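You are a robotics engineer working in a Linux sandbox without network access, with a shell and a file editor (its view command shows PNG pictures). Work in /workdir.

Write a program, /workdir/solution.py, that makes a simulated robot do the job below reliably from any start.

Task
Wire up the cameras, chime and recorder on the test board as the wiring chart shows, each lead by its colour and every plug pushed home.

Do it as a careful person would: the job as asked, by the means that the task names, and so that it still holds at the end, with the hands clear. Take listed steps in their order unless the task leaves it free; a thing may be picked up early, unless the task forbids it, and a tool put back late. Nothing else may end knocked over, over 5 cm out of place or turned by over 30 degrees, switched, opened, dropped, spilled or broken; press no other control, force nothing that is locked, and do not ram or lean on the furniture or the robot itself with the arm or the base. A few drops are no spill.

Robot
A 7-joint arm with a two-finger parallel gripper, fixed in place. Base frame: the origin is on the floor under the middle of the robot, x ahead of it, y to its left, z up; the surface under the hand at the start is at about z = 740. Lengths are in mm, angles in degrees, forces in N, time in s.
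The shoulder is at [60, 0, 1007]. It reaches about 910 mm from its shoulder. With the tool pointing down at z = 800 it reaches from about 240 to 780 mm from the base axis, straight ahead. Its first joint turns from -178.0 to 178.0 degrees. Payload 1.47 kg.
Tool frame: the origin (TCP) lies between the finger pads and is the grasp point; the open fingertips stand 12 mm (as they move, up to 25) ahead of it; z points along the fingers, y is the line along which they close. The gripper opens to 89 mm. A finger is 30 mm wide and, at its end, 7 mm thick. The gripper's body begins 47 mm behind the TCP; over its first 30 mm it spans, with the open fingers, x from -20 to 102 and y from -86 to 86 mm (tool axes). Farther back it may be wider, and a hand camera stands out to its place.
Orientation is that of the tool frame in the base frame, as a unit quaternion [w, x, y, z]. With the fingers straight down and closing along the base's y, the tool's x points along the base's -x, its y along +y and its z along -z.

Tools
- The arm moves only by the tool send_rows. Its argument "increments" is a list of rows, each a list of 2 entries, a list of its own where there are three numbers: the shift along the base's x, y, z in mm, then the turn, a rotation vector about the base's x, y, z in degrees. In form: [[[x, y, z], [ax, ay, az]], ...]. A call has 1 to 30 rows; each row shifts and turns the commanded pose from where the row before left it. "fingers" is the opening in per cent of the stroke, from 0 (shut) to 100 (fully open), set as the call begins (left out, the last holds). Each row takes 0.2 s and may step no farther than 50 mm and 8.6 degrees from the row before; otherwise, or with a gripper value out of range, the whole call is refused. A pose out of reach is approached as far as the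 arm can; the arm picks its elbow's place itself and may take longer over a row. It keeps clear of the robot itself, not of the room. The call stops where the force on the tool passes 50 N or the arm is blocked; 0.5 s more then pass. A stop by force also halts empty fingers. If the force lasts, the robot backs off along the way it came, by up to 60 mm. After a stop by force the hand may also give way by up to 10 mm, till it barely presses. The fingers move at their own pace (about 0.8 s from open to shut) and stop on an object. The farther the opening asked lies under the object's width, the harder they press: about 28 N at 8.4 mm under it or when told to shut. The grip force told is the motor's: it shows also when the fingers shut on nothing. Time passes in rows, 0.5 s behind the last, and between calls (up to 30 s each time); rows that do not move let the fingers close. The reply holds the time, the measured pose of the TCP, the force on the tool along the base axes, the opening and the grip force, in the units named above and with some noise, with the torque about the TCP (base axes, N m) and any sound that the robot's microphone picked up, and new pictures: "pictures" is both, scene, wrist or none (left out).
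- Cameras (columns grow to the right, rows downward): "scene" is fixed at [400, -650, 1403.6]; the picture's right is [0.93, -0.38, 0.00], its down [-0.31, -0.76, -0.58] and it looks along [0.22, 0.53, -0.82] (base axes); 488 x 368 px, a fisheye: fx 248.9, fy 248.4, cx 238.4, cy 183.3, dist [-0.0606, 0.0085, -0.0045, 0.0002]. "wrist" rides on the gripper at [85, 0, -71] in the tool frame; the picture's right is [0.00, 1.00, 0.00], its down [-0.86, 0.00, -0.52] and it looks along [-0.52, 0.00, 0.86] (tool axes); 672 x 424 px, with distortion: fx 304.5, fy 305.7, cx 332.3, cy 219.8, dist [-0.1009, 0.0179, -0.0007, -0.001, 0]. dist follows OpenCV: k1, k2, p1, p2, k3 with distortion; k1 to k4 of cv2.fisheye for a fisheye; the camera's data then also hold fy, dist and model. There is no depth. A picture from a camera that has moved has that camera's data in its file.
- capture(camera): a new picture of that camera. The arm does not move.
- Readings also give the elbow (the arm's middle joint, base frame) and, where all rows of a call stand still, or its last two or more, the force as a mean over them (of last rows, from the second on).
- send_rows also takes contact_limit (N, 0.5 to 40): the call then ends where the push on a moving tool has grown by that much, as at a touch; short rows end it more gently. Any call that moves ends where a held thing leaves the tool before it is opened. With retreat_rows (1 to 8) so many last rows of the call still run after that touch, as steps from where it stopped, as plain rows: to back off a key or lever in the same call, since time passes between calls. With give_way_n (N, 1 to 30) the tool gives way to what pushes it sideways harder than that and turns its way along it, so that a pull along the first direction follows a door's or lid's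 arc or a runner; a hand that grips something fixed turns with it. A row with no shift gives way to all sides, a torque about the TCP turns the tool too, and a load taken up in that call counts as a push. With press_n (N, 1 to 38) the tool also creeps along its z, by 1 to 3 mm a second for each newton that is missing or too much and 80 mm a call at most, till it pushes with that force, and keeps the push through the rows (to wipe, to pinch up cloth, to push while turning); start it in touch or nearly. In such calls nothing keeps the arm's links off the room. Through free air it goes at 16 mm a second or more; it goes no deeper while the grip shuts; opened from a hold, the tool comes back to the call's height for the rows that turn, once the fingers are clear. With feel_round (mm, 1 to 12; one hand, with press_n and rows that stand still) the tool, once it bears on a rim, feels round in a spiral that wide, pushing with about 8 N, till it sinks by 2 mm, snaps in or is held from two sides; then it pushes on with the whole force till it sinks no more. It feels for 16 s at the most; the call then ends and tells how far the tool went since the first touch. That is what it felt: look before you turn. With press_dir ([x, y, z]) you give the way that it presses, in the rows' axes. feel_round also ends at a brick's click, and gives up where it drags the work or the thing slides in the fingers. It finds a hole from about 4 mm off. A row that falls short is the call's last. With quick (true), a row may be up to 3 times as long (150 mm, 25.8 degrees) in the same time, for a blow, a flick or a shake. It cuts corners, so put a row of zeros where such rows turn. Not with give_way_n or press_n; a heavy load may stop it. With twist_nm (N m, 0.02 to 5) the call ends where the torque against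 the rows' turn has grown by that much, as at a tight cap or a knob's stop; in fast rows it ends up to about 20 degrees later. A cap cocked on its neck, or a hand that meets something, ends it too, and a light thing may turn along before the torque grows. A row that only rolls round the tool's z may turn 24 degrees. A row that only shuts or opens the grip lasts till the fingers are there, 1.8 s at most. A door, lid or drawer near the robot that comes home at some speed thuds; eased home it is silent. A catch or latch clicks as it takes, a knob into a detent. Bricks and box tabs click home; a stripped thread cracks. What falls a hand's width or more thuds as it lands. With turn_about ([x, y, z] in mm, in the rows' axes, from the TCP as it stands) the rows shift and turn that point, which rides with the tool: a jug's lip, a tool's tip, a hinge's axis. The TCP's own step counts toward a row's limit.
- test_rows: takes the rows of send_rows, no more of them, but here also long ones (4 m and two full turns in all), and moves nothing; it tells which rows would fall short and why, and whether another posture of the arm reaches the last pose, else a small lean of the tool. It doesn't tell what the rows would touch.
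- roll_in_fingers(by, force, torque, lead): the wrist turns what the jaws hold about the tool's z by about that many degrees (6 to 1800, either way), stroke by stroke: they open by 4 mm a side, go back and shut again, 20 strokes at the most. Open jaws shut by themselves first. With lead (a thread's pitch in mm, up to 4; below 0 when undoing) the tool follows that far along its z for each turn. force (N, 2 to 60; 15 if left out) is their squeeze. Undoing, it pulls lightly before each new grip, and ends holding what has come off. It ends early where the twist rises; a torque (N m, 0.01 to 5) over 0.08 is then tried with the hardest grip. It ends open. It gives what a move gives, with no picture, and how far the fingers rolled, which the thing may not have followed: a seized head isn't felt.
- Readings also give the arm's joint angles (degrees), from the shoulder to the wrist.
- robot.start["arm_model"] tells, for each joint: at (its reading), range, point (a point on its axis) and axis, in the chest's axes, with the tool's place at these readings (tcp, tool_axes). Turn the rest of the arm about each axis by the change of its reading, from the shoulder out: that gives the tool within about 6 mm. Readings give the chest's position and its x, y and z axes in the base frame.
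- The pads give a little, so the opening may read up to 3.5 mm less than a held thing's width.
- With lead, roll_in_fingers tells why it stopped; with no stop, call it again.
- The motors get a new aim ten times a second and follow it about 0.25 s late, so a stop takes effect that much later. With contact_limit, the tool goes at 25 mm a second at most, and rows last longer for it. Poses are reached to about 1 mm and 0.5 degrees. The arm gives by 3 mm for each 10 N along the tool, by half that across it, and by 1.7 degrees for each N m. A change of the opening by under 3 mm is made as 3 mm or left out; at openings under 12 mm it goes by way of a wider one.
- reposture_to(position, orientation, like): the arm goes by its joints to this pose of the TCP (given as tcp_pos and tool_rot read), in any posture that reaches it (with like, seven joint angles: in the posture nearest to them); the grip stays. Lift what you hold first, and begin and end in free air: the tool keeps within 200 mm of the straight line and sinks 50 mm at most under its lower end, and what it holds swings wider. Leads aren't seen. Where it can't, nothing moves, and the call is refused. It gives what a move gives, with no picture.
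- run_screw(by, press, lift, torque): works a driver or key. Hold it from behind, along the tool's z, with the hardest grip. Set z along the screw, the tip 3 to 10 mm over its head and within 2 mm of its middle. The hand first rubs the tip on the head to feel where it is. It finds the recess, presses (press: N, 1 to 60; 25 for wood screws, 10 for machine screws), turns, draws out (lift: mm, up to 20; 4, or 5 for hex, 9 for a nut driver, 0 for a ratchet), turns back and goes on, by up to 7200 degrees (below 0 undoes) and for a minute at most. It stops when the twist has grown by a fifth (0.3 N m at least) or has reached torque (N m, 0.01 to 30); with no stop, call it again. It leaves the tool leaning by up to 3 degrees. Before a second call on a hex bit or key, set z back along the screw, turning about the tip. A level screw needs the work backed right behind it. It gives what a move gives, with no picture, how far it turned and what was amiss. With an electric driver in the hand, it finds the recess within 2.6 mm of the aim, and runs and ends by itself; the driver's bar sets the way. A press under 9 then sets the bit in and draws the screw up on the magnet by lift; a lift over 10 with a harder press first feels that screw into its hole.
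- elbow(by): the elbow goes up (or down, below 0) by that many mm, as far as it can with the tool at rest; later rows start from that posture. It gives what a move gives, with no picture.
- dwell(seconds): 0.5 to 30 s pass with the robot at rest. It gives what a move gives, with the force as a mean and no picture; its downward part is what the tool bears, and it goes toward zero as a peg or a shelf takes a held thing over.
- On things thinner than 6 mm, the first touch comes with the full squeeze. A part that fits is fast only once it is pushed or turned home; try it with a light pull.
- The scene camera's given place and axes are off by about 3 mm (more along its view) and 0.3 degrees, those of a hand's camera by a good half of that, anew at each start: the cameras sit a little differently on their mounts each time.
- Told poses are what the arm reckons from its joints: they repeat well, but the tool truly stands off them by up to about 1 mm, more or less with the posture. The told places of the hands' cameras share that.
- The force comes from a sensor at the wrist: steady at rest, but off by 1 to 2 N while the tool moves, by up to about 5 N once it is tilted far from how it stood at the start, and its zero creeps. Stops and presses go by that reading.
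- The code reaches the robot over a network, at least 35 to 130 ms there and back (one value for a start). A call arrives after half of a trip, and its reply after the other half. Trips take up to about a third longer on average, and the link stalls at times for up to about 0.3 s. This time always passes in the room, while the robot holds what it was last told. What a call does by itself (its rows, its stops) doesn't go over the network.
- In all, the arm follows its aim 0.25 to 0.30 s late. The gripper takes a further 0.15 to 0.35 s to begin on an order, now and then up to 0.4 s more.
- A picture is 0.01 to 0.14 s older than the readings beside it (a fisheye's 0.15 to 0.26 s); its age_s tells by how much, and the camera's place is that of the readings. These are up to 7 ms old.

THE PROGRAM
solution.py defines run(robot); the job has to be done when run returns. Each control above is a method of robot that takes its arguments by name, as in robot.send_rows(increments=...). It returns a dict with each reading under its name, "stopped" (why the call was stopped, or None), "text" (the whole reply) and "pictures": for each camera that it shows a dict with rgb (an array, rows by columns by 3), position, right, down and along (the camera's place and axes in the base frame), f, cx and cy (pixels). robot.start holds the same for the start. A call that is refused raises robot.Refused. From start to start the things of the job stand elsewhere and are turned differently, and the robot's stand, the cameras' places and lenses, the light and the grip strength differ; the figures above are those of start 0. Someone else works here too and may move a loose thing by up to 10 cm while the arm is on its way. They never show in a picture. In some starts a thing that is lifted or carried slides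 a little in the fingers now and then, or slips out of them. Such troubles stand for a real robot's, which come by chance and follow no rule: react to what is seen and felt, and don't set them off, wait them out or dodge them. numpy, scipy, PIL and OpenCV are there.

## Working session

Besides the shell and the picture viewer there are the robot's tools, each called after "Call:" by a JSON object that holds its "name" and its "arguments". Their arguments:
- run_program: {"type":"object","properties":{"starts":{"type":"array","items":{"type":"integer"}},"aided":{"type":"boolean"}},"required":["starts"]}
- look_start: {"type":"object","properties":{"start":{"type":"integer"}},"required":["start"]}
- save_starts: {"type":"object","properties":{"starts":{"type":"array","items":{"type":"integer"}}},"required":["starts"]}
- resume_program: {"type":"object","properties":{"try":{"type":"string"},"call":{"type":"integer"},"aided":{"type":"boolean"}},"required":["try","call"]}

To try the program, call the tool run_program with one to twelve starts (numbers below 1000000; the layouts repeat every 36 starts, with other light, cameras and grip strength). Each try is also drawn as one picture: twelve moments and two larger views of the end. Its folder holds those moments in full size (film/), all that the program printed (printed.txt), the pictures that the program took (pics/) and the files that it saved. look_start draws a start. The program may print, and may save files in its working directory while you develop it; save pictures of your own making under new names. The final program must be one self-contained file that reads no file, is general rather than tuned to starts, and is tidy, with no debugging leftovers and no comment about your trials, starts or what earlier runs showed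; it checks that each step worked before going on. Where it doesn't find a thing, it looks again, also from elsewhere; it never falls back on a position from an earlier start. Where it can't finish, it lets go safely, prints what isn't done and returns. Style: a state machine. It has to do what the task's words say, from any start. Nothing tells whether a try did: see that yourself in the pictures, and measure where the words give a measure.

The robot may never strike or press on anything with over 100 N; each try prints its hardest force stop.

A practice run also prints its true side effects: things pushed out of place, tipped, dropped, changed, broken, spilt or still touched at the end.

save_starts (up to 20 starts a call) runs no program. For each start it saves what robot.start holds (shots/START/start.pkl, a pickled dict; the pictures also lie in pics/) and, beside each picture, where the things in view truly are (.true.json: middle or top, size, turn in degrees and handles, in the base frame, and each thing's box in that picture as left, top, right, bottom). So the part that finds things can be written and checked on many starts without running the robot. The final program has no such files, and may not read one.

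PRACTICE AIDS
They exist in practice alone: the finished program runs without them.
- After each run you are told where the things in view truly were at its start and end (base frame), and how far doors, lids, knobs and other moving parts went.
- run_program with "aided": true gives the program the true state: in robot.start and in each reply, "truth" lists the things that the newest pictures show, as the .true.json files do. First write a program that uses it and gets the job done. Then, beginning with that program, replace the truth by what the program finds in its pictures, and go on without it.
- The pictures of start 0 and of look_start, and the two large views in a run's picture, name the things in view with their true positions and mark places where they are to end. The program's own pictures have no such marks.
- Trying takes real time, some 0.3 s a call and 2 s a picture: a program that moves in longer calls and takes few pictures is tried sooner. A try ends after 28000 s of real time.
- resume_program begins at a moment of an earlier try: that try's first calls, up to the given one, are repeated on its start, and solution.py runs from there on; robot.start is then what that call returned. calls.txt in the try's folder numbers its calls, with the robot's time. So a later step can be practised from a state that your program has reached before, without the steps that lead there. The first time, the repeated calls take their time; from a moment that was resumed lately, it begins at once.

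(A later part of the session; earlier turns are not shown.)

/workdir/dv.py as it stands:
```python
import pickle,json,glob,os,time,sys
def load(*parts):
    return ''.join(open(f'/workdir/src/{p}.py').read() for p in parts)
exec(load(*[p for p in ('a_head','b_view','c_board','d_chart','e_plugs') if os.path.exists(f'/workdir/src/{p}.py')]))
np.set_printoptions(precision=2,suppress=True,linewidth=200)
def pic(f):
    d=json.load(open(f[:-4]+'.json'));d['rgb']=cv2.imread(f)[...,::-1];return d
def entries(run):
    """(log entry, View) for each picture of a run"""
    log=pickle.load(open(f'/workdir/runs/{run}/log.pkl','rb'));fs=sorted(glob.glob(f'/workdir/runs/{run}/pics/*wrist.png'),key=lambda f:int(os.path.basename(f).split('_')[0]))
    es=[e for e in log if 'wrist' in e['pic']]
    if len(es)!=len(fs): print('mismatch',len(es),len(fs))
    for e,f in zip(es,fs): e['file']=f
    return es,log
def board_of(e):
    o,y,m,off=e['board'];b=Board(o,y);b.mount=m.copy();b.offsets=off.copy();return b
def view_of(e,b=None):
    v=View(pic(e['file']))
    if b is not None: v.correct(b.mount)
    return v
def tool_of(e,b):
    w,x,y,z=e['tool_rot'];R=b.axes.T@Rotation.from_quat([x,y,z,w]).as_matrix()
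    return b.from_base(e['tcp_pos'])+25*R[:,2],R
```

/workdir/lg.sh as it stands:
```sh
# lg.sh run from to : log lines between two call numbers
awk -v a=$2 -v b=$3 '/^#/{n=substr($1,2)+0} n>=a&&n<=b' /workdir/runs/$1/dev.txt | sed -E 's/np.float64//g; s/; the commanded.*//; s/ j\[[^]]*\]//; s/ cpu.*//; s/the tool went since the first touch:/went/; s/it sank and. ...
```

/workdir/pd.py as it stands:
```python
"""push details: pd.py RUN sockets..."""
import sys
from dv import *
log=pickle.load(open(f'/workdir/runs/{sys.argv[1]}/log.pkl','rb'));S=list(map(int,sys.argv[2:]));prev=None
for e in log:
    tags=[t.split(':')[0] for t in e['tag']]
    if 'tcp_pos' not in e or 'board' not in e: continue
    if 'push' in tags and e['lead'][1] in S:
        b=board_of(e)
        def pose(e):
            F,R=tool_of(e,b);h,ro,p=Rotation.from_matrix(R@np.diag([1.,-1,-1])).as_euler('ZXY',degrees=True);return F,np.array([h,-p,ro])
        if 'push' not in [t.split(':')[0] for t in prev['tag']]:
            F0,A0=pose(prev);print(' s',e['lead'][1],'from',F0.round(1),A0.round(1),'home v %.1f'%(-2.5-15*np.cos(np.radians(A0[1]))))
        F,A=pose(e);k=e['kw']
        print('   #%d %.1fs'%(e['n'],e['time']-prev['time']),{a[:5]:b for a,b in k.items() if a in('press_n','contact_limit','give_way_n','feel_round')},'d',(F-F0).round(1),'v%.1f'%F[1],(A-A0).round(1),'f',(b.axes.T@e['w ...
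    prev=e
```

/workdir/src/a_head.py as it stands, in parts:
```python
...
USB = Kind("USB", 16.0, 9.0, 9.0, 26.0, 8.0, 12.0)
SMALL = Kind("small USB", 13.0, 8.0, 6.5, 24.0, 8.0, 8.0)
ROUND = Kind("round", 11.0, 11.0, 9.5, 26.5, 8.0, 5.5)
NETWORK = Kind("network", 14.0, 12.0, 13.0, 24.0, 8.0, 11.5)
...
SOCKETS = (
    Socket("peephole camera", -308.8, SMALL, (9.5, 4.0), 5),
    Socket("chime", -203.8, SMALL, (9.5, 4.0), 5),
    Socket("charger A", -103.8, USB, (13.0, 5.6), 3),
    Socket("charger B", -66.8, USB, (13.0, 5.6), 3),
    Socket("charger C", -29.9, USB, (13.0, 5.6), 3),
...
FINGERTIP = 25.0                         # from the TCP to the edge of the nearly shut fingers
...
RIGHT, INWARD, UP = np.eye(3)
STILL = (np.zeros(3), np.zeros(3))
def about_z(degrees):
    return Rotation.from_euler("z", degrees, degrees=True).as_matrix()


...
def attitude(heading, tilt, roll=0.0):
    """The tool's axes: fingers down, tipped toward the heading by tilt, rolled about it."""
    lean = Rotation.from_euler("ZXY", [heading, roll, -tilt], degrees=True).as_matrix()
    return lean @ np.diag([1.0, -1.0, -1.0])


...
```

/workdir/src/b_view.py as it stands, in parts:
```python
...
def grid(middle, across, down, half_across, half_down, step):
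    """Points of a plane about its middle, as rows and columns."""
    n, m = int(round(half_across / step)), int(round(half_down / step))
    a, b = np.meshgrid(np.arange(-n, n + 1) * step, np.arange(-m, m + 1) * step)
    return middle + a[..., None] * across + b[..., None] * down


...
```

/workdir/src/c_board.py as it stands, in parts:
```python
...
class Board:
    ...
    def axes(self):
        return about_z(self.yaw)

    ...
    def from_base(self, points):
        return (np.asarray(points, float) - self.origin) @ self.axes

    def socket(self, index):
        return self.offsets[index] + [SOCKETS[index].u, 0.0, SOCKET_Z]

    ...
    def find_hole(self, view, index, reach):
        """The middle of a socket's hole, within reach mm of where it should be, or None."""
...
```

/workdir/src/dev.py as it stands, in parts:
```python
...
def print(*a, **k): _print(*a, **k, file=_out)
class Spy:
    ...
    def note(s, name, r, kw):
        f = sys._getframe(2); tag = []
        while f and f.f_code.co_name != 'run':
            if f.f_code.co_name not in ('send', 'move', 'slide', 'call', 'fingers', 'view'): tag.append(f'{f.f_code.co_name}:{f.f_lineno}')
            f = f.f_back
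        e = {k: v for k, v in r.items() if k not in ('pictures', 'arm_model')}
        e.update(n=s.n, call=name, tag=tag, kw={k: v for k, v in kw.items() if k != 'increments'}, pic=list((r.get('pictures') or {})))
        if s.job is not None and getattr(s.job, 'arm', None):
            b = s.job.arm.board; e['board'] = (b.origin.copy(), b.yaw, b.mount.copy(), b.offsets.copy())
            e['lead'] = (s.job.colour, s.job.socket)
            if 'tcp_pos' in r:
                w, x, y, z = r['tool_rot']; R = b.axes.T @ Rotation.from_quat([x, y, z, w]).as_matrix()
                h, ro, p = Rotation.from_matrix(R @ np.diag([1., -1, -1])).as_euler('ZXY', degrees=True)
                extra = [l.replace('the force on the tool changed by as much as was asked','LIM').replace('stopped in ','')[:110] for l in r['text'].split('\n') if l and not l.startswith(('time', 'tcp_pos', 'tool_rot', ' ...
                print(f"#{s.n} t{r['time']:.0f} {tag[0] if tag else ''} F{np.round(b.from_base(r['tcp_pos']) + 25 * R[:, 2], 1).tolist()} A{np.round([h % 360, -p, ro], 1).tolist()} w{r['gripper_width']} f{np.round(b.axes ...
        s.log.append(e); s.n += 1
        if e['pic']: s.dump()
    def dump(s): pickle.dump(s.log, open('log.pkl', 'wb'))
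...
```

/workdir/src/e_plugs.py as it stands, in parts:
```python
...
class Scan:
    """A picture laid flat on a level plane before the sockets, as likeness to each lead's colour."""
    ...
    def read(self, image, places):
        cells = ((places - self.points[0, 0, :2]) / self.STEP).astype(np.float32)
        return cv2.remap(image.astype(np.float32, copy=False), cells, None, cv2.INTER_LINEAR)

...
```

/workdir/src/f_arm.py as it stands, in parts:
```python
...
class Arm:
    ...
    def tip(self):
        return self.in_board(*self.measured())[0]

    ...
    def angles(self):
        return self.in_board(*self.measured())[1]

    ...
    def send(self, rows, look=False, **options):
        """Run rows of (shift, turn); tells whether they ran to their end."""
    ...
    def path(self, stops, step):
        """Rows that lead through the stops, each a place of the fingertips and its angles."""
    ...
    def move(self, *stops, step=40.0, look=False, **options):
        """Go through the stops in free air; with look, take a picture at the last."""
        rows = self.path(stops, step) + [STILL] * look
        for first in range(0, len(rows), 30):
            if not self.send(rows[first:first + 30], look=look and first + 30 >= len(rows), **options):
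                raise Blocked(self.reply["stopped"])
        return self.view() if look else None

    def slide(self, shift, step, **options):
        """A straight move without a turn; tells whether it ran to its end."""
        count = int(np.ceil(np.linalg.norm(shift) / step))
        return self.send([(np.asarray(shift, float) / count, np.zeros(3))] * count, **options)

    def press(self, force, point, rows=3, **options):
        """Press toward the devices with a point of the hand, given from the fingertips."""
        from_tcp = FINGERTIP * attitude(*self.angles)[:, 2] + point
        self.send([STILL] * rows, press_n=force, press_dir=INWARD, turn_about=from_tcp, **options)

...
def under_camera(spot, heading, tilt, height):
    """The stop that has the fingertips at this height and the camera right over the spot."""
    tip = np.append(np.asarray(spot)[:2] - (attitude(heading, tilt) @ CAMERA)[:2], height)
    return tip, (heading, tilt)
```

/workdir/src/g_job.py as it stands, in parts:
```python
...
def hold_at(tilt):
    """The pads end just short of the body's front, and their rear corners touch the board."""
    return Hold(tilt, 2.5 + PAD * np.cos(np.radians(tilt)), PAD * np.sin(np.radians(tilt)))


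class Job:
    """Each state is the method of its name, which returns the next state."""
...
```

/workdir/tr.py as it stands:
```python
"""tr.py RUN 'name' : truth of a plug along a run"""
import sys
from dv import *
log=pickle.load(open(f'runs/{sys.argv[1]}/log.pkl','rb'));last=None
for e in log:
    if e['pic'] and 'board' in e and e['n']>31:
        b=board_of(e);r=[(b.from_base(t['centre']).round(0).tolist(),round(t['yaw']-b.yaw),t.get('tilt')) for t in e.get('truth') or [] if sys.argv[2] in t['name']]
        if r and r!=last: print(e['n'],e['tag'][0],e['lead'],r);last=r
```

```bash
cd /workdir && sed -n '1,3p;44,50p' runs/017_start0/calls.txt | cut -c1-150; sed -n '134,139p' runs/018_start38/calls.txt | cut -c1-150; cat > src/xr.py <<'E'

# ---- resume experiments
def resumed(robot, run, n):
    log = pickle.load(open(f'/workdir/runs/{run}/log.pkl', 'rb')); e = [x for x in log if x['n'] == n][0]
    spy = Spy(robot); job = Job(spy); spy.job = job; b = job.board
    b.origin, b.yaw, b.mount, b.offsets = e['board']; job.colour, job.socket = e['lead']
    def show(label, name='network'):
        r = spy.capture(camera='wrist'); a = job.arm
        near = [t for t in r.get('truth') or [] if name in t['name'] and abs(b.from_base(t['centre'])[0] - a.tip[0]) < 10]
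        _print(label, 'F', a.tip.round(1), a.angles.round(1), 'f', (b.axes.T @ a.reply['wrist_force']).round(), 'tq', (b.axes.T @ a.reply['wrist_torque']).round(2), a.heard, [(b.from_base(t['centre']).round(1).tolist(), round(t['yaw'] - b.yaw), t['tilt'], t['foot_top_z']) for t in near])
    return spy, job, show
E
cat > src/x2.py <<'E'
def run(robot):
    spy, job, show = resumed(robot, '017_start0', 45); arm = job.arm
    hold = hold_at(12); tip = (hold.behind + 13) * INWARD
    about = lambda: FINGERTIP * attitude(*arm.angles)[:, 2] + tip
    show('before')
    for f in (6, 10, 14, 18, 22, 26):
        arm.press(f, tip, rows=5); show(f'press {f}')
        if 'snap' in arm.heard: break
    for _ in range(3):
        if 'snap' in arm.heard: break
        side = job.board.axes.T @ arm.reply["wrist_force"] * [1, 0, 1]
        turn = (hold.tilt - arm.angles[1]) * RIGHT
        arm.send([(0.125 * side, turn / 2)] * 2 + [STILL] * 3, press_n=22, press_dir=INWARD, turn_about=about()); show('ease')
    spy.dump()
E
cat > mkx.sh <<'E'
cd /workdir; sh build.sh src/a_head.py src/b_view.py src/c_board.py src/d_chart.py src/e_plugs.py src/f_arm.py src/g_job.py src/dev.py src/xr.py $1
E
mv src/variants.py tmp/variants018.py; sh mkx.sh src/x2.py
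```

```text
1 5.6 s send_rows
2 7.8 s send_rows
3 11.1 s send_rows
44 135.1 s send_rows
45 138.6 s send_rows
46 141.8 s send_rows
47 143.1 s send_rows
48 144.3 s send_rows
49 147.6 s send_rows
50 148.9 s send_rows
134 395.4 s send_rows
135 413.1 s send_rows
136 415.3 s send_rows
137 417.5 s send_rows
138 419.7 s send_rows
139 421.0 s send_rows
```

Call:
{"name": "resume_program", "arguments": {"try": "runs/017_start0", "call": 45, "aided": true}}

```text
start 0: the program ran to its end; ended at 148 s after 11 calls; force stops 0; side effects: wr blue lan cam a is still touched; picture: runs/019_start0/film.png
truly, at the start (base frame, mm): black lead middle [208.0, 534.0, 750.0]; white lead middle [152.0, 478.0, 750.0]; red lead middle [357.0, 330.0, 750.0]; red usb plug middle [290.0, 425.0, 752.0], turned 45.0 degrees; red round plug middle [262.0, 396.0, 753.0], turned 45.0 degrees; blue lead middle [563.0, 183.0, 751.0]; blue network plug middle [494.0, 279.0, 754.0], turned 45.0 degrees; blue network plug middle [466.0, 251.0, 754.0], turned 45.0 degrees; yellow lead middle [506.0, 126.0, 751.0]; yellow network plug middle [437.0, 222.0, 754.0], turned 45.0 degrees; yellow network plug middle [409.0, 194.0, 754.0], turned 45.0 degrees; test board middle [387.0, 406.0, 799.0], turned -45.0 degrees; light switch rocker middle [378.0, 802.0, 1193.0], turned to 7.0 degrees (shut -7.0, open 7.0)
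truly, at the end (base frame, mm): black lead middle [217.0, 543.0, 750.0]; white lead middle [160.0, 487.0, 750.0]; red lead middle [365.0, 338.0, 750.0]; blue lead middle [616.0, 128.0, 756.0]; blue network plug middle [518.0, 216.0, 754.0], turned 43.0 degrees; yellow lead middle [513.0, 133.0, 751.0]; yellow network plug middle [445.0, 230.0, 754.0], turned 45.0 degrees; test board middle [396.0, 414.0, 799.0], turned -45.0 degrees; shipping box leaflet middle [611.0, 348.0, 533.0], turned -45.0 degrees
truly, parts that move: light switch rocker turns from -7 (shut) to 7 (open) degrees: 7 at the start, 7 to 7 on the way, 7 at the end
before F [323.5 -33.3  35.1] [90.1 12.   0.1] f [0. 0. 0.] tq [-0.01  0.04  0.02]  [([323.3, -25.1, 38.0], 0, 88, [779.0, 792.0])]
press 6 F [323.1 -26.5  35.9] [90.1 11.9  0.2] f [-1. -5.  3.] tq [-0.    0.01  0.04]  []
press 10 F [323.2 -22.3  36. ] [90.1 11.8  0.2] f [-2. -9.  4.] tq [0.01 0.06 0.08]  []
press 14 F [323.2 -21.7  36.1] [90.1 11.5  0.3] f [ -4. -14.   6.] tq [-0.04  0.07  0.13]  []
press 18 F [323.2 -21.   36.3] [90.1 11.3  0.5] f [ -6. -19.   8.] tq [-0.11  0.08  0.18]  []
press 22 F [323.4 -16.9  35.8] [90.1 11.4  0.6] f [ -6. -19.   8.] tq [-0.01  0.16  0.18] : snap []
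```

```bash
cd /workdir
grep -n -E "FIND_BOARD" runs/017_start{16,32}/dev.txt runs/018_start{32,68}/dev.txt | cut -c1-90; sh lg.sh 017_start32 183 193; sh lg.sh 017_start16 148 160
```

```text
runs/017_start16/dev.txt:192:== resight -> FIND_BOARD yellow s8 gap=-0.6 plug=('network', 
runs/017_start32/dev.txt:87:== hover -> FIND_BOARD black s6 gap=-0.7 plug=('USB', [-332.3,
runs/018_start32/dev.txt:46:== hover -> FIND_BOARD black sNone gap=None plug=('USB', [-332
runs/018_start68/dev.txt:153:== hover -> FIND_BOARD yellow s1 gap=-0.8 plug=('network', [1
runs/018_start68/dev.txt:281:== resight -> FIND_BOARD blue s9 gap=-0.6 plug=('network', [1
#184 t542 grasp:805 F[173.7, -157.9, 11.5] A[180.7, 12.2, -0.0] w28.1 f[-1, 0, -1]
#185 t543 grasp:806 F[173.5, -158.0, 5.3] A[180.9, 12.0, -0.1] w28.1 f[-1, 0, 1] row 5: LIM
#186 t545 grasp:810 F[172.5, -156.7, 5.8] A[180.9, 12.1, -0.0] w14.1 f[-2, 2, 1]
#187 t546 grasp:816 F[173.0, -157.8, 49.6] A[180.9, 12.1, 0.2] w14.1 f[-1, 0, 0]
== grasp -> LAY_DOWN yellow s8 gap=0.5 plug=('network', [168.2, -158.6], (180.9), (0.86)) tilt=12
#188 t547 lay_down:885 F[175.8, -154.7, 49.9] A[180.9, 12.1, 0.2] w0.0 f[-1, 0, 0] row 1: the held thing left the tool
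Stopped in LAY_DOWN: stopped in row 1: the held thing left the tool
#189 t548 let_go:642 F[176.0, -154.6, 49.8] A[180.9, 12.1, 0.2] w28.1 f[0, 0, 0]
#190 t550 recover:900 F[175.4, -154.7, 61.3] A[180.7, 12.1, 0.1] w28.1 f[-1, 0, -1]
== recover -> RESIGHT yellow s8 gap=0.5 plug=('network', [168.2, -158.6], (180.9), (0.86)) tilt=12
#191 t551 resight:711 F[293.6, -120.2, 70.2] A[180.0, 12.1, -0.1] w28.1 f[0, 0, -1] PIC
#192 t557 resight:711 F[172.8, -120.6, 70.2] A[359.7, 12.1, -0.2] w28.1 f[0, 0, 0] PIC
== resight -> SEARCH yellow s8 gap=0.5 plug=('network', [168.2, -158.6], (180.9), (0.86)) tilt=12
== search -> HOVER yellow s8 gap=0.5 plug=('network', [167.7, -198.7], (181.0), (0.86)) tilt=12
#193 t563 hover:765 F[230.6, -198.6, 60.6] A[179.8, 11.9, -0.2] w28.1 f[0, 0, -1] PIC
== hover -> GRASP yellow s8 gap=0.5 plug=('network', [168.2, -198.3], (179.9), (0.93)) tilt=12
#148 t407 insert:829 F[233.7, -100.1, 45.2] A[89.8, 11.8, -0.3] w14.4 f[0, 0, 0]
#149 t410 insert:830 F[234.0, -33.7, 34.9] A[89.8, 11.8, 0.2] w14.0 f[0, 0, 0]
#150 t417 press:540 F[233.5, -22.6, 30.8] A[89.8, 10.5, 0.0] w14.0 f[0, 0, 0] went [4.1, 5.2, -3.9] row 3: sank
#151 t418 insert:835 F[230.9, -38.8, 30.0] A[89.6, 12.3, 0.2] w14.0 f[0, 7, -2]
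#152 t420 insert:838 F[232.4, -45.8, 32.0] A[90.3, 11.8, -0.4] w14.0 f[-1, -1, 0] row 4: LIM
Stopped in INSERT: stopped in row 4: the force on the tool changed by as much as was asked
#153 t421 recover:898 F[231.9, -70.7, 31.9] A[90.3, 11.4, -0.4] w14.0 f[0, 0, 0]
#154 t422 recover:900 F[231.5, -70.3, 61.1] A[90.3, 11.4, -0.4] w14.0 f[0, 0, 0]
== recover -> LAY_DOWN yellow s8 gap=-0.6 plug=('network', [216.9, -115.4], (177.2), (0.83)) tilt=12
#155 t426 lay_down:885 F[202.1, -158.1, 22.0] A[177.5, 12.0, 0.0] w14.0 f[0, 0, 0]
#156 t429 lay_down:886 F[201.8, -157.4, 4.8] A[177.4, 12.0, 0.0] w14.0 f[-1, 1, 1] row 11: LIM
#157 t430 let_go:642 F[202.2, -157.8, 4.6] A[177.4, 12.0, 0.0] w28.1 f[0, 0, 0]
#158 t432 lay_down:888 F[201.7, -157.7, 59.8] A[177.5, 11.9, -0.0] w28.1 f[0, 0, 0]
== lay_down -> RESIGHT yellow s8 gap=-0.6 plug=('network', [216.9, -115.4], (177.2), (0.83)) tilt=12
#159 t433 resight:711 F[293.4, -120.6, 69.8] A[180.1, 12.0, 0.1] w28.1 f[0, 0, 0] PIC
#160 t439 resight:711 F[173.3, -119.4, 69.8] A[0.1, 12.2, -0.1] w28.1 f[0, 0, 0] PIC
== resight -> FIND_BOARD yellow s8 gap=-0.6 plug=('network', [216.9, -115.4], (177.2), (0.83)) tilt=12
```

```bash
cd /workdir && cat > t26.py <<'E'
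from dv import *
import sys
for d in sorted(glob.glob('runs/01[78]_*')):
    run=os.path.basename(d);es,log=entries(run);out=[]
    wired=set()
    for e in es:
        if e['tag'] and e['tag'][0].startswith('check'): wired.add(e['lead'][1])
        if e['tag'] and e['tag'][0].startswith('hover'):
            b=board_of(e);v=view_of(e,b)
            r={i:b.find_hole(v,i,12) for i in range(10) if i not in wired}
            m={i:(b.from_base(h)-b.socket(i)).round(1)[[0,2]].tolist() for i,h in r.items() if h is not None}
            if any(np.hypot(*x)>1.6 for x in m.values()): out.append((e['n'],m))
    if out: print(run,out[:4])
E
python t26.py | cut -c1-260
```

```text
017_start16 [(103, {2: [-1.6, -0.6], 4: [-0.9, -0.6], 5: [-0.8, -0.6]})]
017_start2 [(50, {0: [0.5, -1.7], 1: [0.9, -1.6]}), (90, {8: [0.7, -1.6]})]
017_start22 [(159, {8: [-0.4, -1.6]})]
017_start3 [(39, {7: [-0.5, -1.7], 8: [-0.2, -1.6]}), (51, {7: [-0.4, -1.6], 8: [-0.2, -1.5]})]
017_start32 [(38, {7: [-1.1, -2.0], 8: [-0.6, -1.8]}), (69, {0: [-0.6, -3.5]}), (100, {0: [-0.2, -2.1]})]
018_start16 [(75, {2: [-1.7, -0.5], 4: [-1.0, -0.5], 5: [-1.0, -0.5]}), (101, {1: [-0.9, -1.4]}), (114, {1: [-1.3, -1.7]})]
018_start32 [(38, {0: [-0.2, -5.2]})]
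018_start38 [(72, {2: [2.1, 1.1], 4: [1.3, 0.4], 5: [1.1, 0.2]})]
018_start52 [(38, {0: [-0.6, 2.1]}), (51, {0: [-0.1, 2.3], 1: [-0.7, 2.1]}), (72, {2: [-0.4, 1.5], 4: [-0.7, 2.0], 5: [-1.0, 1.8]}), (84, {5: [-0.7, 1.5]})]
018_start68 [(50, {0: [-0.6, 2.0], 1: [-0.8, 2.1]}), (69, {2: [0.1, 2.0], 4: [-0.1, 1.9], 5: [-0.4, 1.8]}), (83, {5: [-1.3, 1.5]}), (97, {1: [-1.0, 1.8]})]
```

```bash
cd /workdir && cat > t27.py <<'E'
from dv import *
import sys
for d in sorted(glob.glob(f'runs/{sys.argv[1]}_*')):
    log=pickle.load(open(d+'/log.pkl','rb'));out=[]
    for e in log:
        if e['kw'].get('contact_limit')==3 and e['tag'][0][:5] in('brace','grasp') and 'tcp_pos' in e:
            b=board_of(e);F,R=tool_of(e,b);t=np.arccos(-R[2,2]);z=F[2]-15*np.sin(t)+b.origin[2]-748
            if z<4 and len(out)<11: out.append(f"{e['tag'][0][0]}{F[0]:.0f}:{z:.1f}")
    b=board_of([e for e in log if 'board' in e][40])
    print(d[5:].ljust(12),' '.join(out),'| z0 %.1f'%(b.origin[2]-748),b.mount[:3].round(1))
E
python t27.py 018; python t27.py 017 | grep -E "start(3|16|32|0) "
```

```text
018_start0   b-30:0.0 b233:-0.0 b-204:-0.0 g-326:0.4 g-306:0.0 g-74:0.1 g-76:0.0 g-326:0.1 g-290:-0.0 g174:-0.0 g151:0.0 | z0 -0.0 [ 0.7 -1.1  0.2]
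018_start10  b-30:-0.1 b233:-0.1 b-205:-0.1 g-326:0.1 g-314:0.2 g-77:0.1 g-78:-0.2 g-329:0.1 g-293:0.1 g173:0.2 g189:0.1 | z0 -0.1 [ 0.  -0.9 -0.6]
018_start16  b-30:-0.4 b233:-0.4 b-204:-0.5 g-327:1.7 g-314:1.0 g-78:0.4 g-79:0.2 g-328:0.3 g-293:0.4 g172:-0.2 g132:-0.8 | z0 -0.4 [ 0.2  1.7 -1. ]
018_start2   b-31:0.3 b233:0.2 b-204:0.4 g-326:-0.3 g-314:-0.6 g-76:-0.5 g-77:-0.2 g-326:-0.3 g-290:-0.3 g173:-0.4 g151:-0.3 | z0 0.3 [ 1.4 -1.  -0.8]
018_start32  b-29:0.7 b233:0.7 b-205:0.8 g-327:-0.4 g-309:-0.4 g-73:-0.3 g-78:-0.1 g-327:-0.4 g-293:-0.3 g172:-0.3 g158:-0.3 | z0 0.7 [ 1.1  1.4 -1.9]
018_start36  b-30:0.3 b233:0.4 b-203:0.1 g-327:0.2 g-313:0.2 g-76:-0.1 g-77:0.2 g-327:0.4 g-292:0.2 g173:0.2 g152:0.3 | z0 0.2 [ 1.   2.1 -2.9]
018_start38  b-30:0.5 b233:0.3 b-204:0.2 g-326:-0.7 g-314:-0.6 g-76:-0.3 g-77:-0.3 g-328:-0.3 g-293:-0.3 g173:-0.2 g151:-0.2 | z0 0.2 [-0.5  1.1  2.6]
018_start4   b-30:-0.7 b232:-0.3 b-204:-0.4 g-326:-0.5 g-313:-0.5 g-76:-0.6 g-77:-0.5 g-326:-0.3 g-292:-0.3 g172:-0.4 g236:-0.4 | z0 -0.5 [ 1.8 -0.1 -4.3]
018_start40  b-30:-0.4 b233:-0.3 b-203:-0.1 g-327:-0.3 g-307:-0.2 g-73:-0.2 g-77:0.0 g-326:-0.2 g-291:-0.1 g171:-0.2 g233:-0.2 | z0 -0.2 [-0.4  0.3 -1.6]
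018_start46  b-30:-0.4 b233:-0.3 g-327:0.7 g-313:0.7 g-76:0.7 g-78:0.4 g-326:0.6 g-290:0.6 g174:0.8 g158:0.6 g86:2.0 | z0 -0.4 [0.  1.5 1.3]
018_start52  b-30:-0.8 b233:-0.9 b-204:-0.8 g-327:0.6 g-315:0.4 g-77:0.5 g-77:0.1 g-326:0.7 g-292:0.5 g172:0.3 g190:0.4 | z0 -0.8 [-0.2  0.1 -0.3]
018_start68  b-29:-0.7 b234:-0.8 b-204:-0.8 g-327:0.9 g-315:0.8 g-76:0.6 g-78:0.5 g-327:0.9 g-292:0.7 g174:0.5 g132:0.5 | z0 -0.8 [-1.9 -0.9  3.7]
017_start0   b-30:0.0 b233:-0.1 b-203:0.1 g173:-0.1 g247:-0.1 g166:-0.0 g111:-0.2 g152:0.2 g111:0.0 g151:0.0 g129:0.0 | z0 -0.0 [ 0.7 -1.2  0.3]
017_start16  b-29:-0.4 b233:-0.4 b-204:-0.5 g172:0.6 g234:-0.4 g-327:1.6 g-315:1.0 g-78:0.6 g-78:0.4 g172:3.2 g222:0.9 | z0 -0.5 [ 0.2  1.8 -0.9]
017_start3   b-29:0.6 b233:0.8 b-203:0.9 g172:-0.8 g237:-0.5 g-326:-0.6 g-313:-0.4 g-76:-0.5 g-77:-0.5 g173:2.0 g219:3.5 | z0 0.8 [ 1.4 -0.4 -2.3]
017_start32  b-30:0.7 b233:0.7 b-205:1.1 g173:-0.4 g234:-0.1 g-328:-0.3 g-315:-0.5 g-76:-0.3 g-77:-0.5 g-326:-0.4 g-294:-0.4 | z0 0.8 [ 0.8  1.3 -2. ]
```

```bash
cd /workdir && cat > t28.py <<'E'
from dv import *
import sys
rows=[]
for d in sorted(glob.glob('runs/01[78]_*')):
    log=pickle.load(open(d+'/log.pkl','rb'));B=[];G=[];I=[];U=[];tl=None;prev=None;J={}
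    for e in log:
        if 'tcp_pos' not in e or 'board' not in e: continue
        b=board_of(e);F,R=tool_of(e,b);t=np.arccos(-R[2,2])
        if e['kw'].get('contact_limit')==3 and e['tag'][0][:5] in('brace','grasp'):
            z=F[2]-15*np.sin(t)+b.origin[2]-748
            (B if e['tag'][0][0]=='b' else G).append(z);tl=t;J.setdefault(e['tag'][0][0],e['joint angles'])
        if 'snap' in e['text'] and abs(G[-1]-np.median(G))<0.8:
            s=e['lead'][1];k=SOCKETS[s].kind
            # tip of the plug
            L=2.5+15*np.cos(tl)+k.nose/2
            z=F[2]+b.origin[2]-748+L*np.sin(t-tl)-(38.05-k.height/2+15*np.sin(tl));I.append(z);U.append(F[0]-b.socket(s)[0]-L*np.sin(np.arctan2(R[1,0],R[0,0])-np.pi/2));J.setdefault('i',e['joint angles'])
    rows.append([np.median(B),np.median(G),np.median(I)])
    print(d[5:].ljust(12),'B %.1f G %.1f I %.1f+-%.1f  U %.1f+-%.1f'%(*rows[-1],np.std(I),np.mean(U),np.std(U)),*([k+str(np.round(v).astype(int)) for k,v in J.items()] if abs(rows[-1][0]-rows[-1][1])>1 else []))
r=np.array(rows);A=np.c_[r[:,:2],np.ones(len(r))];c=np.linalg.lstsq(A,r[:,2],rcond=None)[0];print(c,np.std(A@c-r[:,2]))
E
python t28.py
```

```text
017_start0   B 0.0 G 0.0 I -0.2+-0.2  U -0.4+-0.2
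017_start10  B 0.0 G 0.1 I 0.1+-0.2  U 0.0+-0.2
017_start16  B -0.4 G 0.7 I -0.3+-0.7  U 0.8+-0.4 b[ 35  41  23 100 -31  34  32] g[-125  -50  147   82   42   63 -126] i[-130  -63  131   65   54   62  -44]
017_start2   B 0.3 G -0.2 I -0.3+-0.1  U 0.8+-0.2
017_start22  B 0.2 G 0.3 I 0.3+-0.2  U 0.1+-0.3
017_start24  B 0.1 G 0.1 I 0.1+-0.3  U 0.3+-0.2
017_start25  B 0.1 G 0.0 I 0.1+-0.2  U -0.4+-0.3
017_start3   B 0.8 G -0.5 I -0.7+-0.3  U -0.2+-0.2 b[ 31  32  14 113 -15  25  10] g[-134  -50  145   84   42   65 -138] i[-142  -65  131   62   55   65  -54]
017_start32  B 0.7 G -0.3 I -0.3+-0.4  U 0.3+-0.2 b[ 28  41  36 104 -46  37  48] g[-115  -40  146  100   42   55 -126] i[-116  -52  130   89   53   53  -48]
017_start34  B 2.5 G 2.4 I 2.9+-0.3  U 0.3+-0.3
017_start35  B 0.6 G 0.4 I 0.4+-0.2  U 0.2+-0.2
017_start4   B -0.4 G -0.4 I -0.5+-0.2  U -0.1+-0.3
018_start0   B -0.0 G 0.0 I 0.1+-0.4  U -0.4+-0.2
018_start10  B -0.1 G 0.1 I 0.0+-0.3  U -0.1+-0.2
018_start16  B -0.4 G 0.3 I -0.3+-0.7  U 0.7+-0.4
018_start2   B 0.3 G -0.3 I -0.5+-0.5  U 0.8+-0.2
018_start32  B 0.7 G -0.3 I -0.2+-0.2  U 0.0+-0.2 b[ 28  41  37 104 -46  37  48] g[-86 -71 149  42  33  71 -63] i[-84 -58 128  77  46  64  -6]
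018_start36  B 0.3 G 0.2 I 0.3+-0.5  U -0.3+-0.3
018_start38  B 0.3 G -0.3 I -0.1+-0.6  U 0.7+-0.6
018_start4   B -0.4 G -0.4 I -0.4+-0.2  U -0.1+-0.2
018_start40  B -0.3 G -0.1 I -0.2+-0.2  U 0.2+-0.3
018_start46  B -0.3 G 0.7 I 0.8+-0.2  U 0.8+-0.2 b[ 168  -58 -112  111  -74   52   47] g[ 49  51  32  82 -27  54 -48] i[ 39  40  14  88 -12  51  12]
018_start52  B -0.8 G 0.4 I 0.5+-0.5  U -0.5+-0.3 b[ 53  38   2 101  -7  30  18] g[-100  -84  155   14   28   82  -63] i[-98 -64 131  61  45  71  -7]
018_start68  B -0.8 G 0.6 I 0.7+-0.5  U 0.1+-0.3 b[ 36  37  26 106 -35  32  41] g[-86 -71 150  42  32  70 -62] i[-85 -57 130  77  45  64  -5]
[ 0.19  0.99 -0.09] 0.25616142481625015
```

```bash
cd /workdir && cat > t29.py <<'E'
from dv import *
import sys
for d in sorted(glob.glob(f'runs/{sys.argv[1]}_*')):
    log=[e for e in pickle.load(open(d+'/log.pkl','rb')) if 'joint angles' in e];out=[]
    for a,e in zip(log,log[1:]):
        if a['joint angles'][1]*e['joint angles'][1]<0 and e['n']>3: out.append(f"{e['n']}{e['tag'][0].split(':')[0][:6]}")
    J=np.array([e['joint angles'] for e in log])
    print(d[5:].ljust(12),' '.join(out)[:70].ljust(70),'j1',J[:,0].min().round(),J[:,0].max().round(),'j4',J[:,3].min().round(),'j6',J[:,5].min().round(),'j7',np.abs(J[:,6]).max().round(),'elb z',min(e['elbow'][2] for e in log))
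E
python t29.py 017; python t29.py 018
```

```text
017_start0   24look_o 25survey 32sweep 64brace 79look_o 188hover 396finish          j1 -149.0 80.0 j4 71.0 j6 22.0 j7 154.0 elb z 1126.9
017_start10  24look_o 25survey 32sweep                                              j1 -144.0 65.0 j4 66.0 j6 22.0 j7 151.0 elb z 1110.0
017_start16  24look_o 25survey 32sweep 163brace 178look_o 179survey                 j1 -131.0 64.0 j4 24.0 j6 26.0 j7 138.0 elb z 1019.9
017_start2   24look_o 25survey 32sweep                                              j1 -133.0 82.0 j4 28.0 j6 24.0 j7 141.0 elb z 1030.9
017_start22  4brace 25look_o 26survey 33sweep                                       j1 -139.0 80.0 j4 29.0 j6 27.0 j7 149.0 elb z 1036.2
017_start24  24look_o 25survey 32sweep 33sweep 52sweep 57hover 105hover 107grasp 11 j1 -119.0 87.0 j4 93.0 j6 16.0 j7 145.0 elb z 1094.0
017_start25  24look_o 25survey 32sweep 35sweep 184finish                            j1 -112.0 77.0 j4 74.0 j6 23.0 j7 144.0 elb z 1151.0
017_start3   4brace 25look_o 26survey 33sweep                                       j1 -147.0 49.0 j4 61.0 j6 25.0 j7 149.0 elb z 1100.1
017_start32  24look_o 25survey 32sweep 70find_b 72brace 87look_o 88survey 222finish j1 -127.0 59.0 j4 24.0 j6 29.0 j7 143.0 elb z 1024.1
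017_start34  4brace 25look_o 26survey                                               j1 -91.0 56.0 j4 26.0 j6 33.0 j7 138.0 elb z 1029.0
017_start35  27survey 33read_c 39sweep 53sweep 58sweep 107hover 109grasp 143hover 1 j1 -15.0 176.0 j4 81.0 j6 25.0 j7 141.0 elb z 1074.9
017_start4   24look_o 25survey                                                      j1 -60.0 54.0 j4 21.0 j6 28.0 j7 128.0 elb z 1032.8
018_start0   24look_o 25survey 32sweep 171sweep 193finish                           j1 -126.0 56.0 j4 69.0 j6 22.0 j7 143.0 elb z 1136.9
018_start10  24look_o 25survey 32sweep                                              j1 -139.0 65.0 j4 66.0 j6 22.0 j7 151.0 elb z 1109.1
018_start16  24look_o 25survey 32sweep                                              j1 -140.0 64.0 j4 21.0 j6 26.0 j7 150.0 elb z 1010.0
018_start2   24look_o 25survey 32sweep                                              j1 -130.0 82.0 j4 26.0 j6 24.0 j7 144.0 elb z 1027.0
018_start32  24look_o 25survey 32sweep 39find_b 41brace 56look_o 57survey 241finish j1 -135.0 58.0 j4 27.0 j6 26.0 j7 144.0 elb z 1032.0
018_start36  24look_o 25survey 32sweep 161sweep 182finish                           j1 -126.0 58.0 j4 68.0 j6 24.0 j7 145.0 elb z 1135.1
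018_start38  24look_o 25survey 32sweep                                              j1 -129.0 62.0 j4 35.0 j6 28.0 j7 144.0 elb z 1044.0
018_start4   24look_o 25survey                                                      j1 -62.0 51.0 j4 31.0 j6 27.0 j7 128.0 elb z 1057.0
018_start40  24look_o 25survey                                                      j1 -58.0 54.0 j4 30.0 j6 28.0 j7 131.0 elb z 1056.3
018_start46  27survey 33read_c 34sweep 210finish                                    j1 -14.0 176.0 j4 53.0 j6 21.0 j7 153.0 elb z 1056.0
018_start52  24look_o 25survey 32sweep                                              j1 -128.0 92.0 j4 13.0 j6 23.0 j7 143.0 elb z 988.0
018_start68  24look_o 25survey 32sweep 127find_b 129brace 144look_o 145survey 231br j1 -130.0 64.0 j4 28.0 j6 21.0 j7 146.0 elb z 1034.9
```

```bash
cd /workdir
cat > t30.py <<'E'
from dv import *
import sys,re
res=[]
KINDS={k.name:k for k in (USB,SMALL,ROUND,NETWORK)}
for d in sorted(glob.glob('runs/01[78]_*')):
    run=os.path.basename(d);es,log=entries(run);E={e['n']:e for e in es};L={e['n']:e for e in log};n=None
    lines=open(d+'/dev.txt').read().replace('np.float64','').split('\n')
    for i,l in enumerate(lines):
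        if l.startswith('== hover -> GRASP'):
            n=int(lines[i-1].split()[0][1:]);name,mid,h,sc=eval(l.split('plug=')[1].split(' tilt')[0]);colour=l.split()[4]
            m=[x for x in lines[i+1:i+5] if 'grasp' in x and x.startswith('#')]
            if len(m)<3: continue
            g=L[int(m[1].split()[0][1:])];b=board_of(g);F,R=tool_of(g,b);T=F[2]-15*np.sqrt(1-R[2,2]**2)
            e=E[n];b=board_of(e);scan=Scan(view_of(e,b),b,5.0);k=KINDS[name]
            plan=grid(np.array([k.body/2-17.5,0]),*np.eye(2),16,22,0.5);zone=np.abs(plan[...,1])>k.width/2+3
            P=np.array(mid)+plan@about_z(h)[:2,:2].T
            a={c:float(((scan.read(x,P)>0.8)&zone).sum()*0.25) for c,x in scan.likeness.items()}
            res.append((run,n,colour,round(T,1),L[int(m[2].split()[0][1:])]['gripper_width']-k.width,a))
pickle.dump(res,open('tmp/clutter.pkl','wb'))
for r in res:
    if max(r[5].values())>6 or r[3]>1.8: print(r[0],r[1],r[2],'T',r[3],'dw %.1f'%r[4],{c:int(x) for c,x in r[5].items() if x>3})
print(len(res))
E
python t30.py
```

```text
017_start0 92 blue T -0.1 dw 0.4 {'black': 13}
017_start0 108 blue T 0.0 dw 0.0 {'black': 20}
017_start0 124 blue T -0.1 dw 0.0 {'red': 8}
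017_start0 140 blue T 0.2 dw 0.0 {'black': 18}
017_start0 156 blue T 0.1 dw 0.0 {'red': 7}
017_start0 172 blue T 0.1 dw 0.0 {'black': 17}
017_start0 204 blue T 0.1 dw 0.0 {'black': 25}
017_start0 286 yellow T 9.7 dw -14.0 {'yellow': 242, 'black': 52}
017_start0 293 yellow T 9.7 dw -14.0 {'yellow': 304, 'black': 22}
017_start0 300 yellow T 9.7 dw -14.0 {'yellow': 305, 'black': 31}
017_start0 307 yellow T 9.8 dw -14.0 {'yellow': 337, 'black': 7}
017_start0 314 yellow T 9.8 dw -14.0 {'yellow': 316, 'black': 22}
017_start0 321 yellow T 9.8 dw -14.0 {'yellow': 338, 'black': 5}
017_start0 328 yellow T 11.1 dw -14.0 {'yellow': 319, 'black': 14}
017_start0 335 yellow T 10.6 dw -14.0 {'yellow': 211, 'black': 63}
017_start0 342 yellow T 9.2 dw 0.0 {'yellow': 71, 'black': 43}
017_start10 117 yellow T 3.3 dw -0.1 {'blue': 42}
017_start10 129 yellow T 2.0 dw -0.1 {'blue': 73}
017_start10 141 yellow T 0.1 dw -0.1 {'white': 13}
017_start16 69 black T 2.1 dw -0.2 {}
017_start16 130 yellow T 3.7 dw 0.0 {'blue': 50}
017_start16 142 yellow T 0.7 dw 0.4 {'blue': 96}
017_start2 151 yellow T 1.9 dw 0.0 {'blue': 49}
017_start2 163 yellow T 0.2 dw -0.3 {'blue': 85}
017_start2 175 yellow T -0.1 dw 0.0 {'white': 12}
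017_start22 123 yellow T 2.7 dw 0.1 {'blue': 46}
017_start22 135 yellow T 2.2 dw 0.1 {'blue': 74, 'black': 5}
017_start22 147 yellow T 3.2 dw 0.1 {'blue': 20}
017_start22 159 yellow T -0.3 dw 0.1 {'blue': 69, 'black': 12}
017_start22 186 yellow T 9.3 dw -11.1 {'yellow': 110, 'blue': 28, 'black': 32}
017_start22 199 yellow T 5.7 dw -9.6 {'yellow': 127, 'blue': 49, 'black': 16}
017_start22 213 yellow T 2.7 dw 0.3 {'yellow': 55, 'blue': 67, 'black': 19}
017_start22 280 yellow T 3.3 dw 0.1 {'blue': 95, 'black': 4}
017_start24 117 yellow T 2.8 dw 0.1 {'blue': 49}
017_start24 129 yellow T 3.9 dw 0.1 {'blue': 126}
017_start25 118 yellow T 2.4 dw 0.0 {'blue': 52}
017_start25 130 yellow T 0.3 dw 0.0 {'blue': 85}
017_start3 118 yellow T 1.3 dw 0.0 {'blue': 50}
017_start3 130 yellow T 3.8 dw 0.8 {'blue': 75, 'black': 22}
017_start3 154 yellow T 3.2 dw 0.0 {'blue': 53}
017_start32 182 yellow T 2.1 dw 0.1 {'blue': 46}
017_start34 143 yellow T 3.0 dw 0.0 {'blue': 44}
017_start34 155 yellow T 3.1 dw 0.0 {'blue': 69}
017_start35 119 yellow T 2.5 dw 0.0 {'blue': 48}
017_start35 131 yellow T 0.3 dw 0.0 {'blue': 92}
017_start4 131 yellow T 3.2 dw 0.0 {'blue': 33}
017_start4 143 yellow T 2.3 dw 0.0 {'blue': 66}
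018_start0 174 yellow T -0.1 dw 0.0 {'white': 14}
018_start10 171 yellow T 0.4 dw -0.1 {'white': 8}
018_start16 38 black T 2.1 dw -0.2 {}
018_start16 186 blue T 2.6 dw 0.0 {'yellow': 75}
018_start32 185 blue T 1.4 dw 0.1 {'blue': 74}
018_start32 201 yellow T 11.7 dw -14.0 {'yellow': 204, 'blue': 15, 'white': 117, 'black': 12}
018_start32 209 yellow T 11.7 dw -14.0 {'yellow': 205, 'blue': 12, 'white': 127, 'black': 6}
018_start32 217 yellow T 11.5 dw -14.0 {'yellow': 201, 'blue': 14, 'white': 124, 'black': 10}
018_start32 224 yellow T 6.4 dw 0.1 {'yellow': 182, 'blue': 115, 'black': 65}
018_start36 164 yellow T -0.0 dw -0.1 {'white': 15}
018_start40 169 yellow T 9.3 dw -14.0 {'yellow': 284, 'black': 7}
018_start40 176 yellow T 10.4 dw -14.0 {'yellow': 333, 'white': 15, 'black': 6}
018_start40 183 yellow T 11.1 dw -14.0 {'yellow': 256, 'black': 20}
018_start40 190 yellow T 11.0 dw -14.0 {'yellow': 338, 'white': 5, 'black': 8}
018_start46 151 blue T 1.5 dw -0.1 {'blue': 70}
018_start46 174 yellow T 12.0 dw -14.0 {'yellow': 160, 'blue': 9, 'white': 116, 'black': 3}
018_start46 182 yellow T 11.8 dw -14.0 {'yellow': 158, 'blue': 5, 'white': 129}
018_start46 190 yellow T 12.0 dw -14.0 {'yellow': 149, 'blue': 8, 'white': 127}
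018_start46 198 yellow T 11.7 dw -14.0 {'yellow': 131, 'white': 137, 'black': 20}
018_start52 164 yellow T 1.1 dw 0.0 {'white': 23}
288
```

```bash
cd /workdir && cat > src/x2.py <<'E'
def run(robot):
    spy, job, _ = resumed(robot, '017_start0', 38); arm = job.arm; b = job.board
    def show(label):
        r = arm.reply
        _print(label, 'F', arm.tip.round(1), arm.angles.round(1), [(t['name'][:3], b.from_base(t['centre']).round().tolist(), round(t['yaw'] - b.yaw), t['tilt']) for t in r.get('truth') or [] if 'network' in t['name']])
    def drag(start, goal, h0, h1, force, tilt=0):
        arm.move(([*start, 50], (h0, tilt)), ([*start, 20], (h0, tilt)), fingers=0, step=25)
        arm.slide(-16 * UP, 2, contact_limit=3); _print('touch', arm.tip.round(1))
        rows = arm.path([([*goal, arm.tip[2]], (h1, tilt))], 6)
        arm.send([STILL] * 2 + rows, press_n=force, press_dir=-UP); _print('end', arm.tip.round(1), (b.axes.T @ arm.reply['wrist_force']).round(), arm.reply['stopped'])
        arm.move((arm.tip + 50 * UP, arm.angles), under_camera(goal, 180, 12, 90), look=True); show('after')
    drag([167.8, -77.3], [120, -55], 180, 180, 4)
    drag([167.8, -197.3], [110, -185], 180, 150, 4)
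    drag([167.8, -117.3], [210, -85], 180, 120, 7)
    spy.dump()
E
sh mkx.sh src/x2.py
```

```text
(no output)
```

Call:
{"name": "resume_program", "arguments": {"try": "runs/017_start0", "call": 38, "aided": true}}

```text
start 0: the program ran to its end; ended at 154 s after 12 calls; force stops 0; side effects: none; picture: runs/020_start0/film.png
truly, at the start (base frame, mm): black lead middle [208.0, 534.0, 750.0]; white lead middle [152.0, 478.0, 750.0]; red lead middle [357.0, 330.0, 750.0]; red usb plug middle [290.0, 425.0, 752.0], turned 45.0 degrees; red round plug middle [262.0, 396.0, 753.0], turned 45.0 degrees; blue lead middle [563.0, 183.0, 751.0]; blue network plug middle [494.0, 279.0, 754.0], turned 45.0 degrees; blue network plug middle [466.0, 251.0, 754.0], turned 45.0 degrees; yellow lead middle [506.0, 126.0, 751.0]; yellow network plug middle [437.0, 222.0, 754.0], turned 45.0 degrees; yellow network plug middle [409.0, 194.0, 754.0], turned 45.0 degrees; test board middle [387.0, 406.0, 799.0], turned -45.0 degrees; light switch rocker middle [378.0, 802.0, 1193.0], turned to 7.0 degrees (shut -7.0, open 7.0)
truly, at the end (base frame, mm): black lead middle [217.0, 543.0, 750.0]; white lead middle [160.0, 487.0, 750.0]; red lead middle [365.0, 338.0, 750.0]; blue lead middle [573.0, 191.0, 751.0]; blue network plug middle [507.0, 292.0, 754.0], turned 44.0 degrees; blue network plug middle [487.0, 267.0, 754.0], turned 31.0 degrees; yellow lead middle [509.0, 135.0, 751.0]; yellow network plug middle [445.0, 230.0, 754.0], turned 45.0 degrees; yellow network plug middle [414.0, 209.0, 754.0], turned 41.0 degrees; test board middle [396.0, 414.0, 799.0], turned -45.0 degrees; shipping box leaflet middle [611.0, 348.0, 533.0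], turned -45.0 degrees
truly, parts that move: light switch rocker turns from -7 (shut) to 7 (open) degrees: 7 at the start, 7 to 7 on the way, 7 at the end
touch [167.8 -77.5  11.2]
end [119.6 -55.2   8.1] [-0. -0.  0.] None
after F [182.6 -55.3  89.1] [180.3  11.8  -0.3] [('blu', [160.0, -71.0, 6.0], 87, 90), ('blu', [165.0, -117.0, 6.0], 90, 90), ('yel', [166.0, -157.0, 6.0], 90, 90), ('yel', [166.0, -197.0, 6.0], 90, 90)]
touch [ 168.2 -196.8   11.5]
end [ 110.1 -185.4    5.7] [-0. -0. -0.] None
after F [ 173.3 -186.1   89.8] [180.   12.   -0.2] [('blu', [160.0, -71.0, 6.0], 87, 90), ('blu', [165.0, -117.0, 6.0], 90, 90), ('yel', [166.0, -157.0, 6.0], 90, 90), ('yel', [159.0, -194.0, 6.0], 86, 90)]
touch [ 167.8 -117.2   11.2]
end [210.  -85.4   4.3] [-0. -0.  0.] None
after F [273.4 -85.1  90.4] [180.   12.2  -0.1] [('blu', [166.0, -70.0, 6.0], 89, 90), ('blu', [169.0, -102.0, 6.0], 76, 90), ('yel', [166.0, -157.0, 6.0], 90, 90), ('yel', [159.0, -194.0, 6.0], 86, 90)]
```

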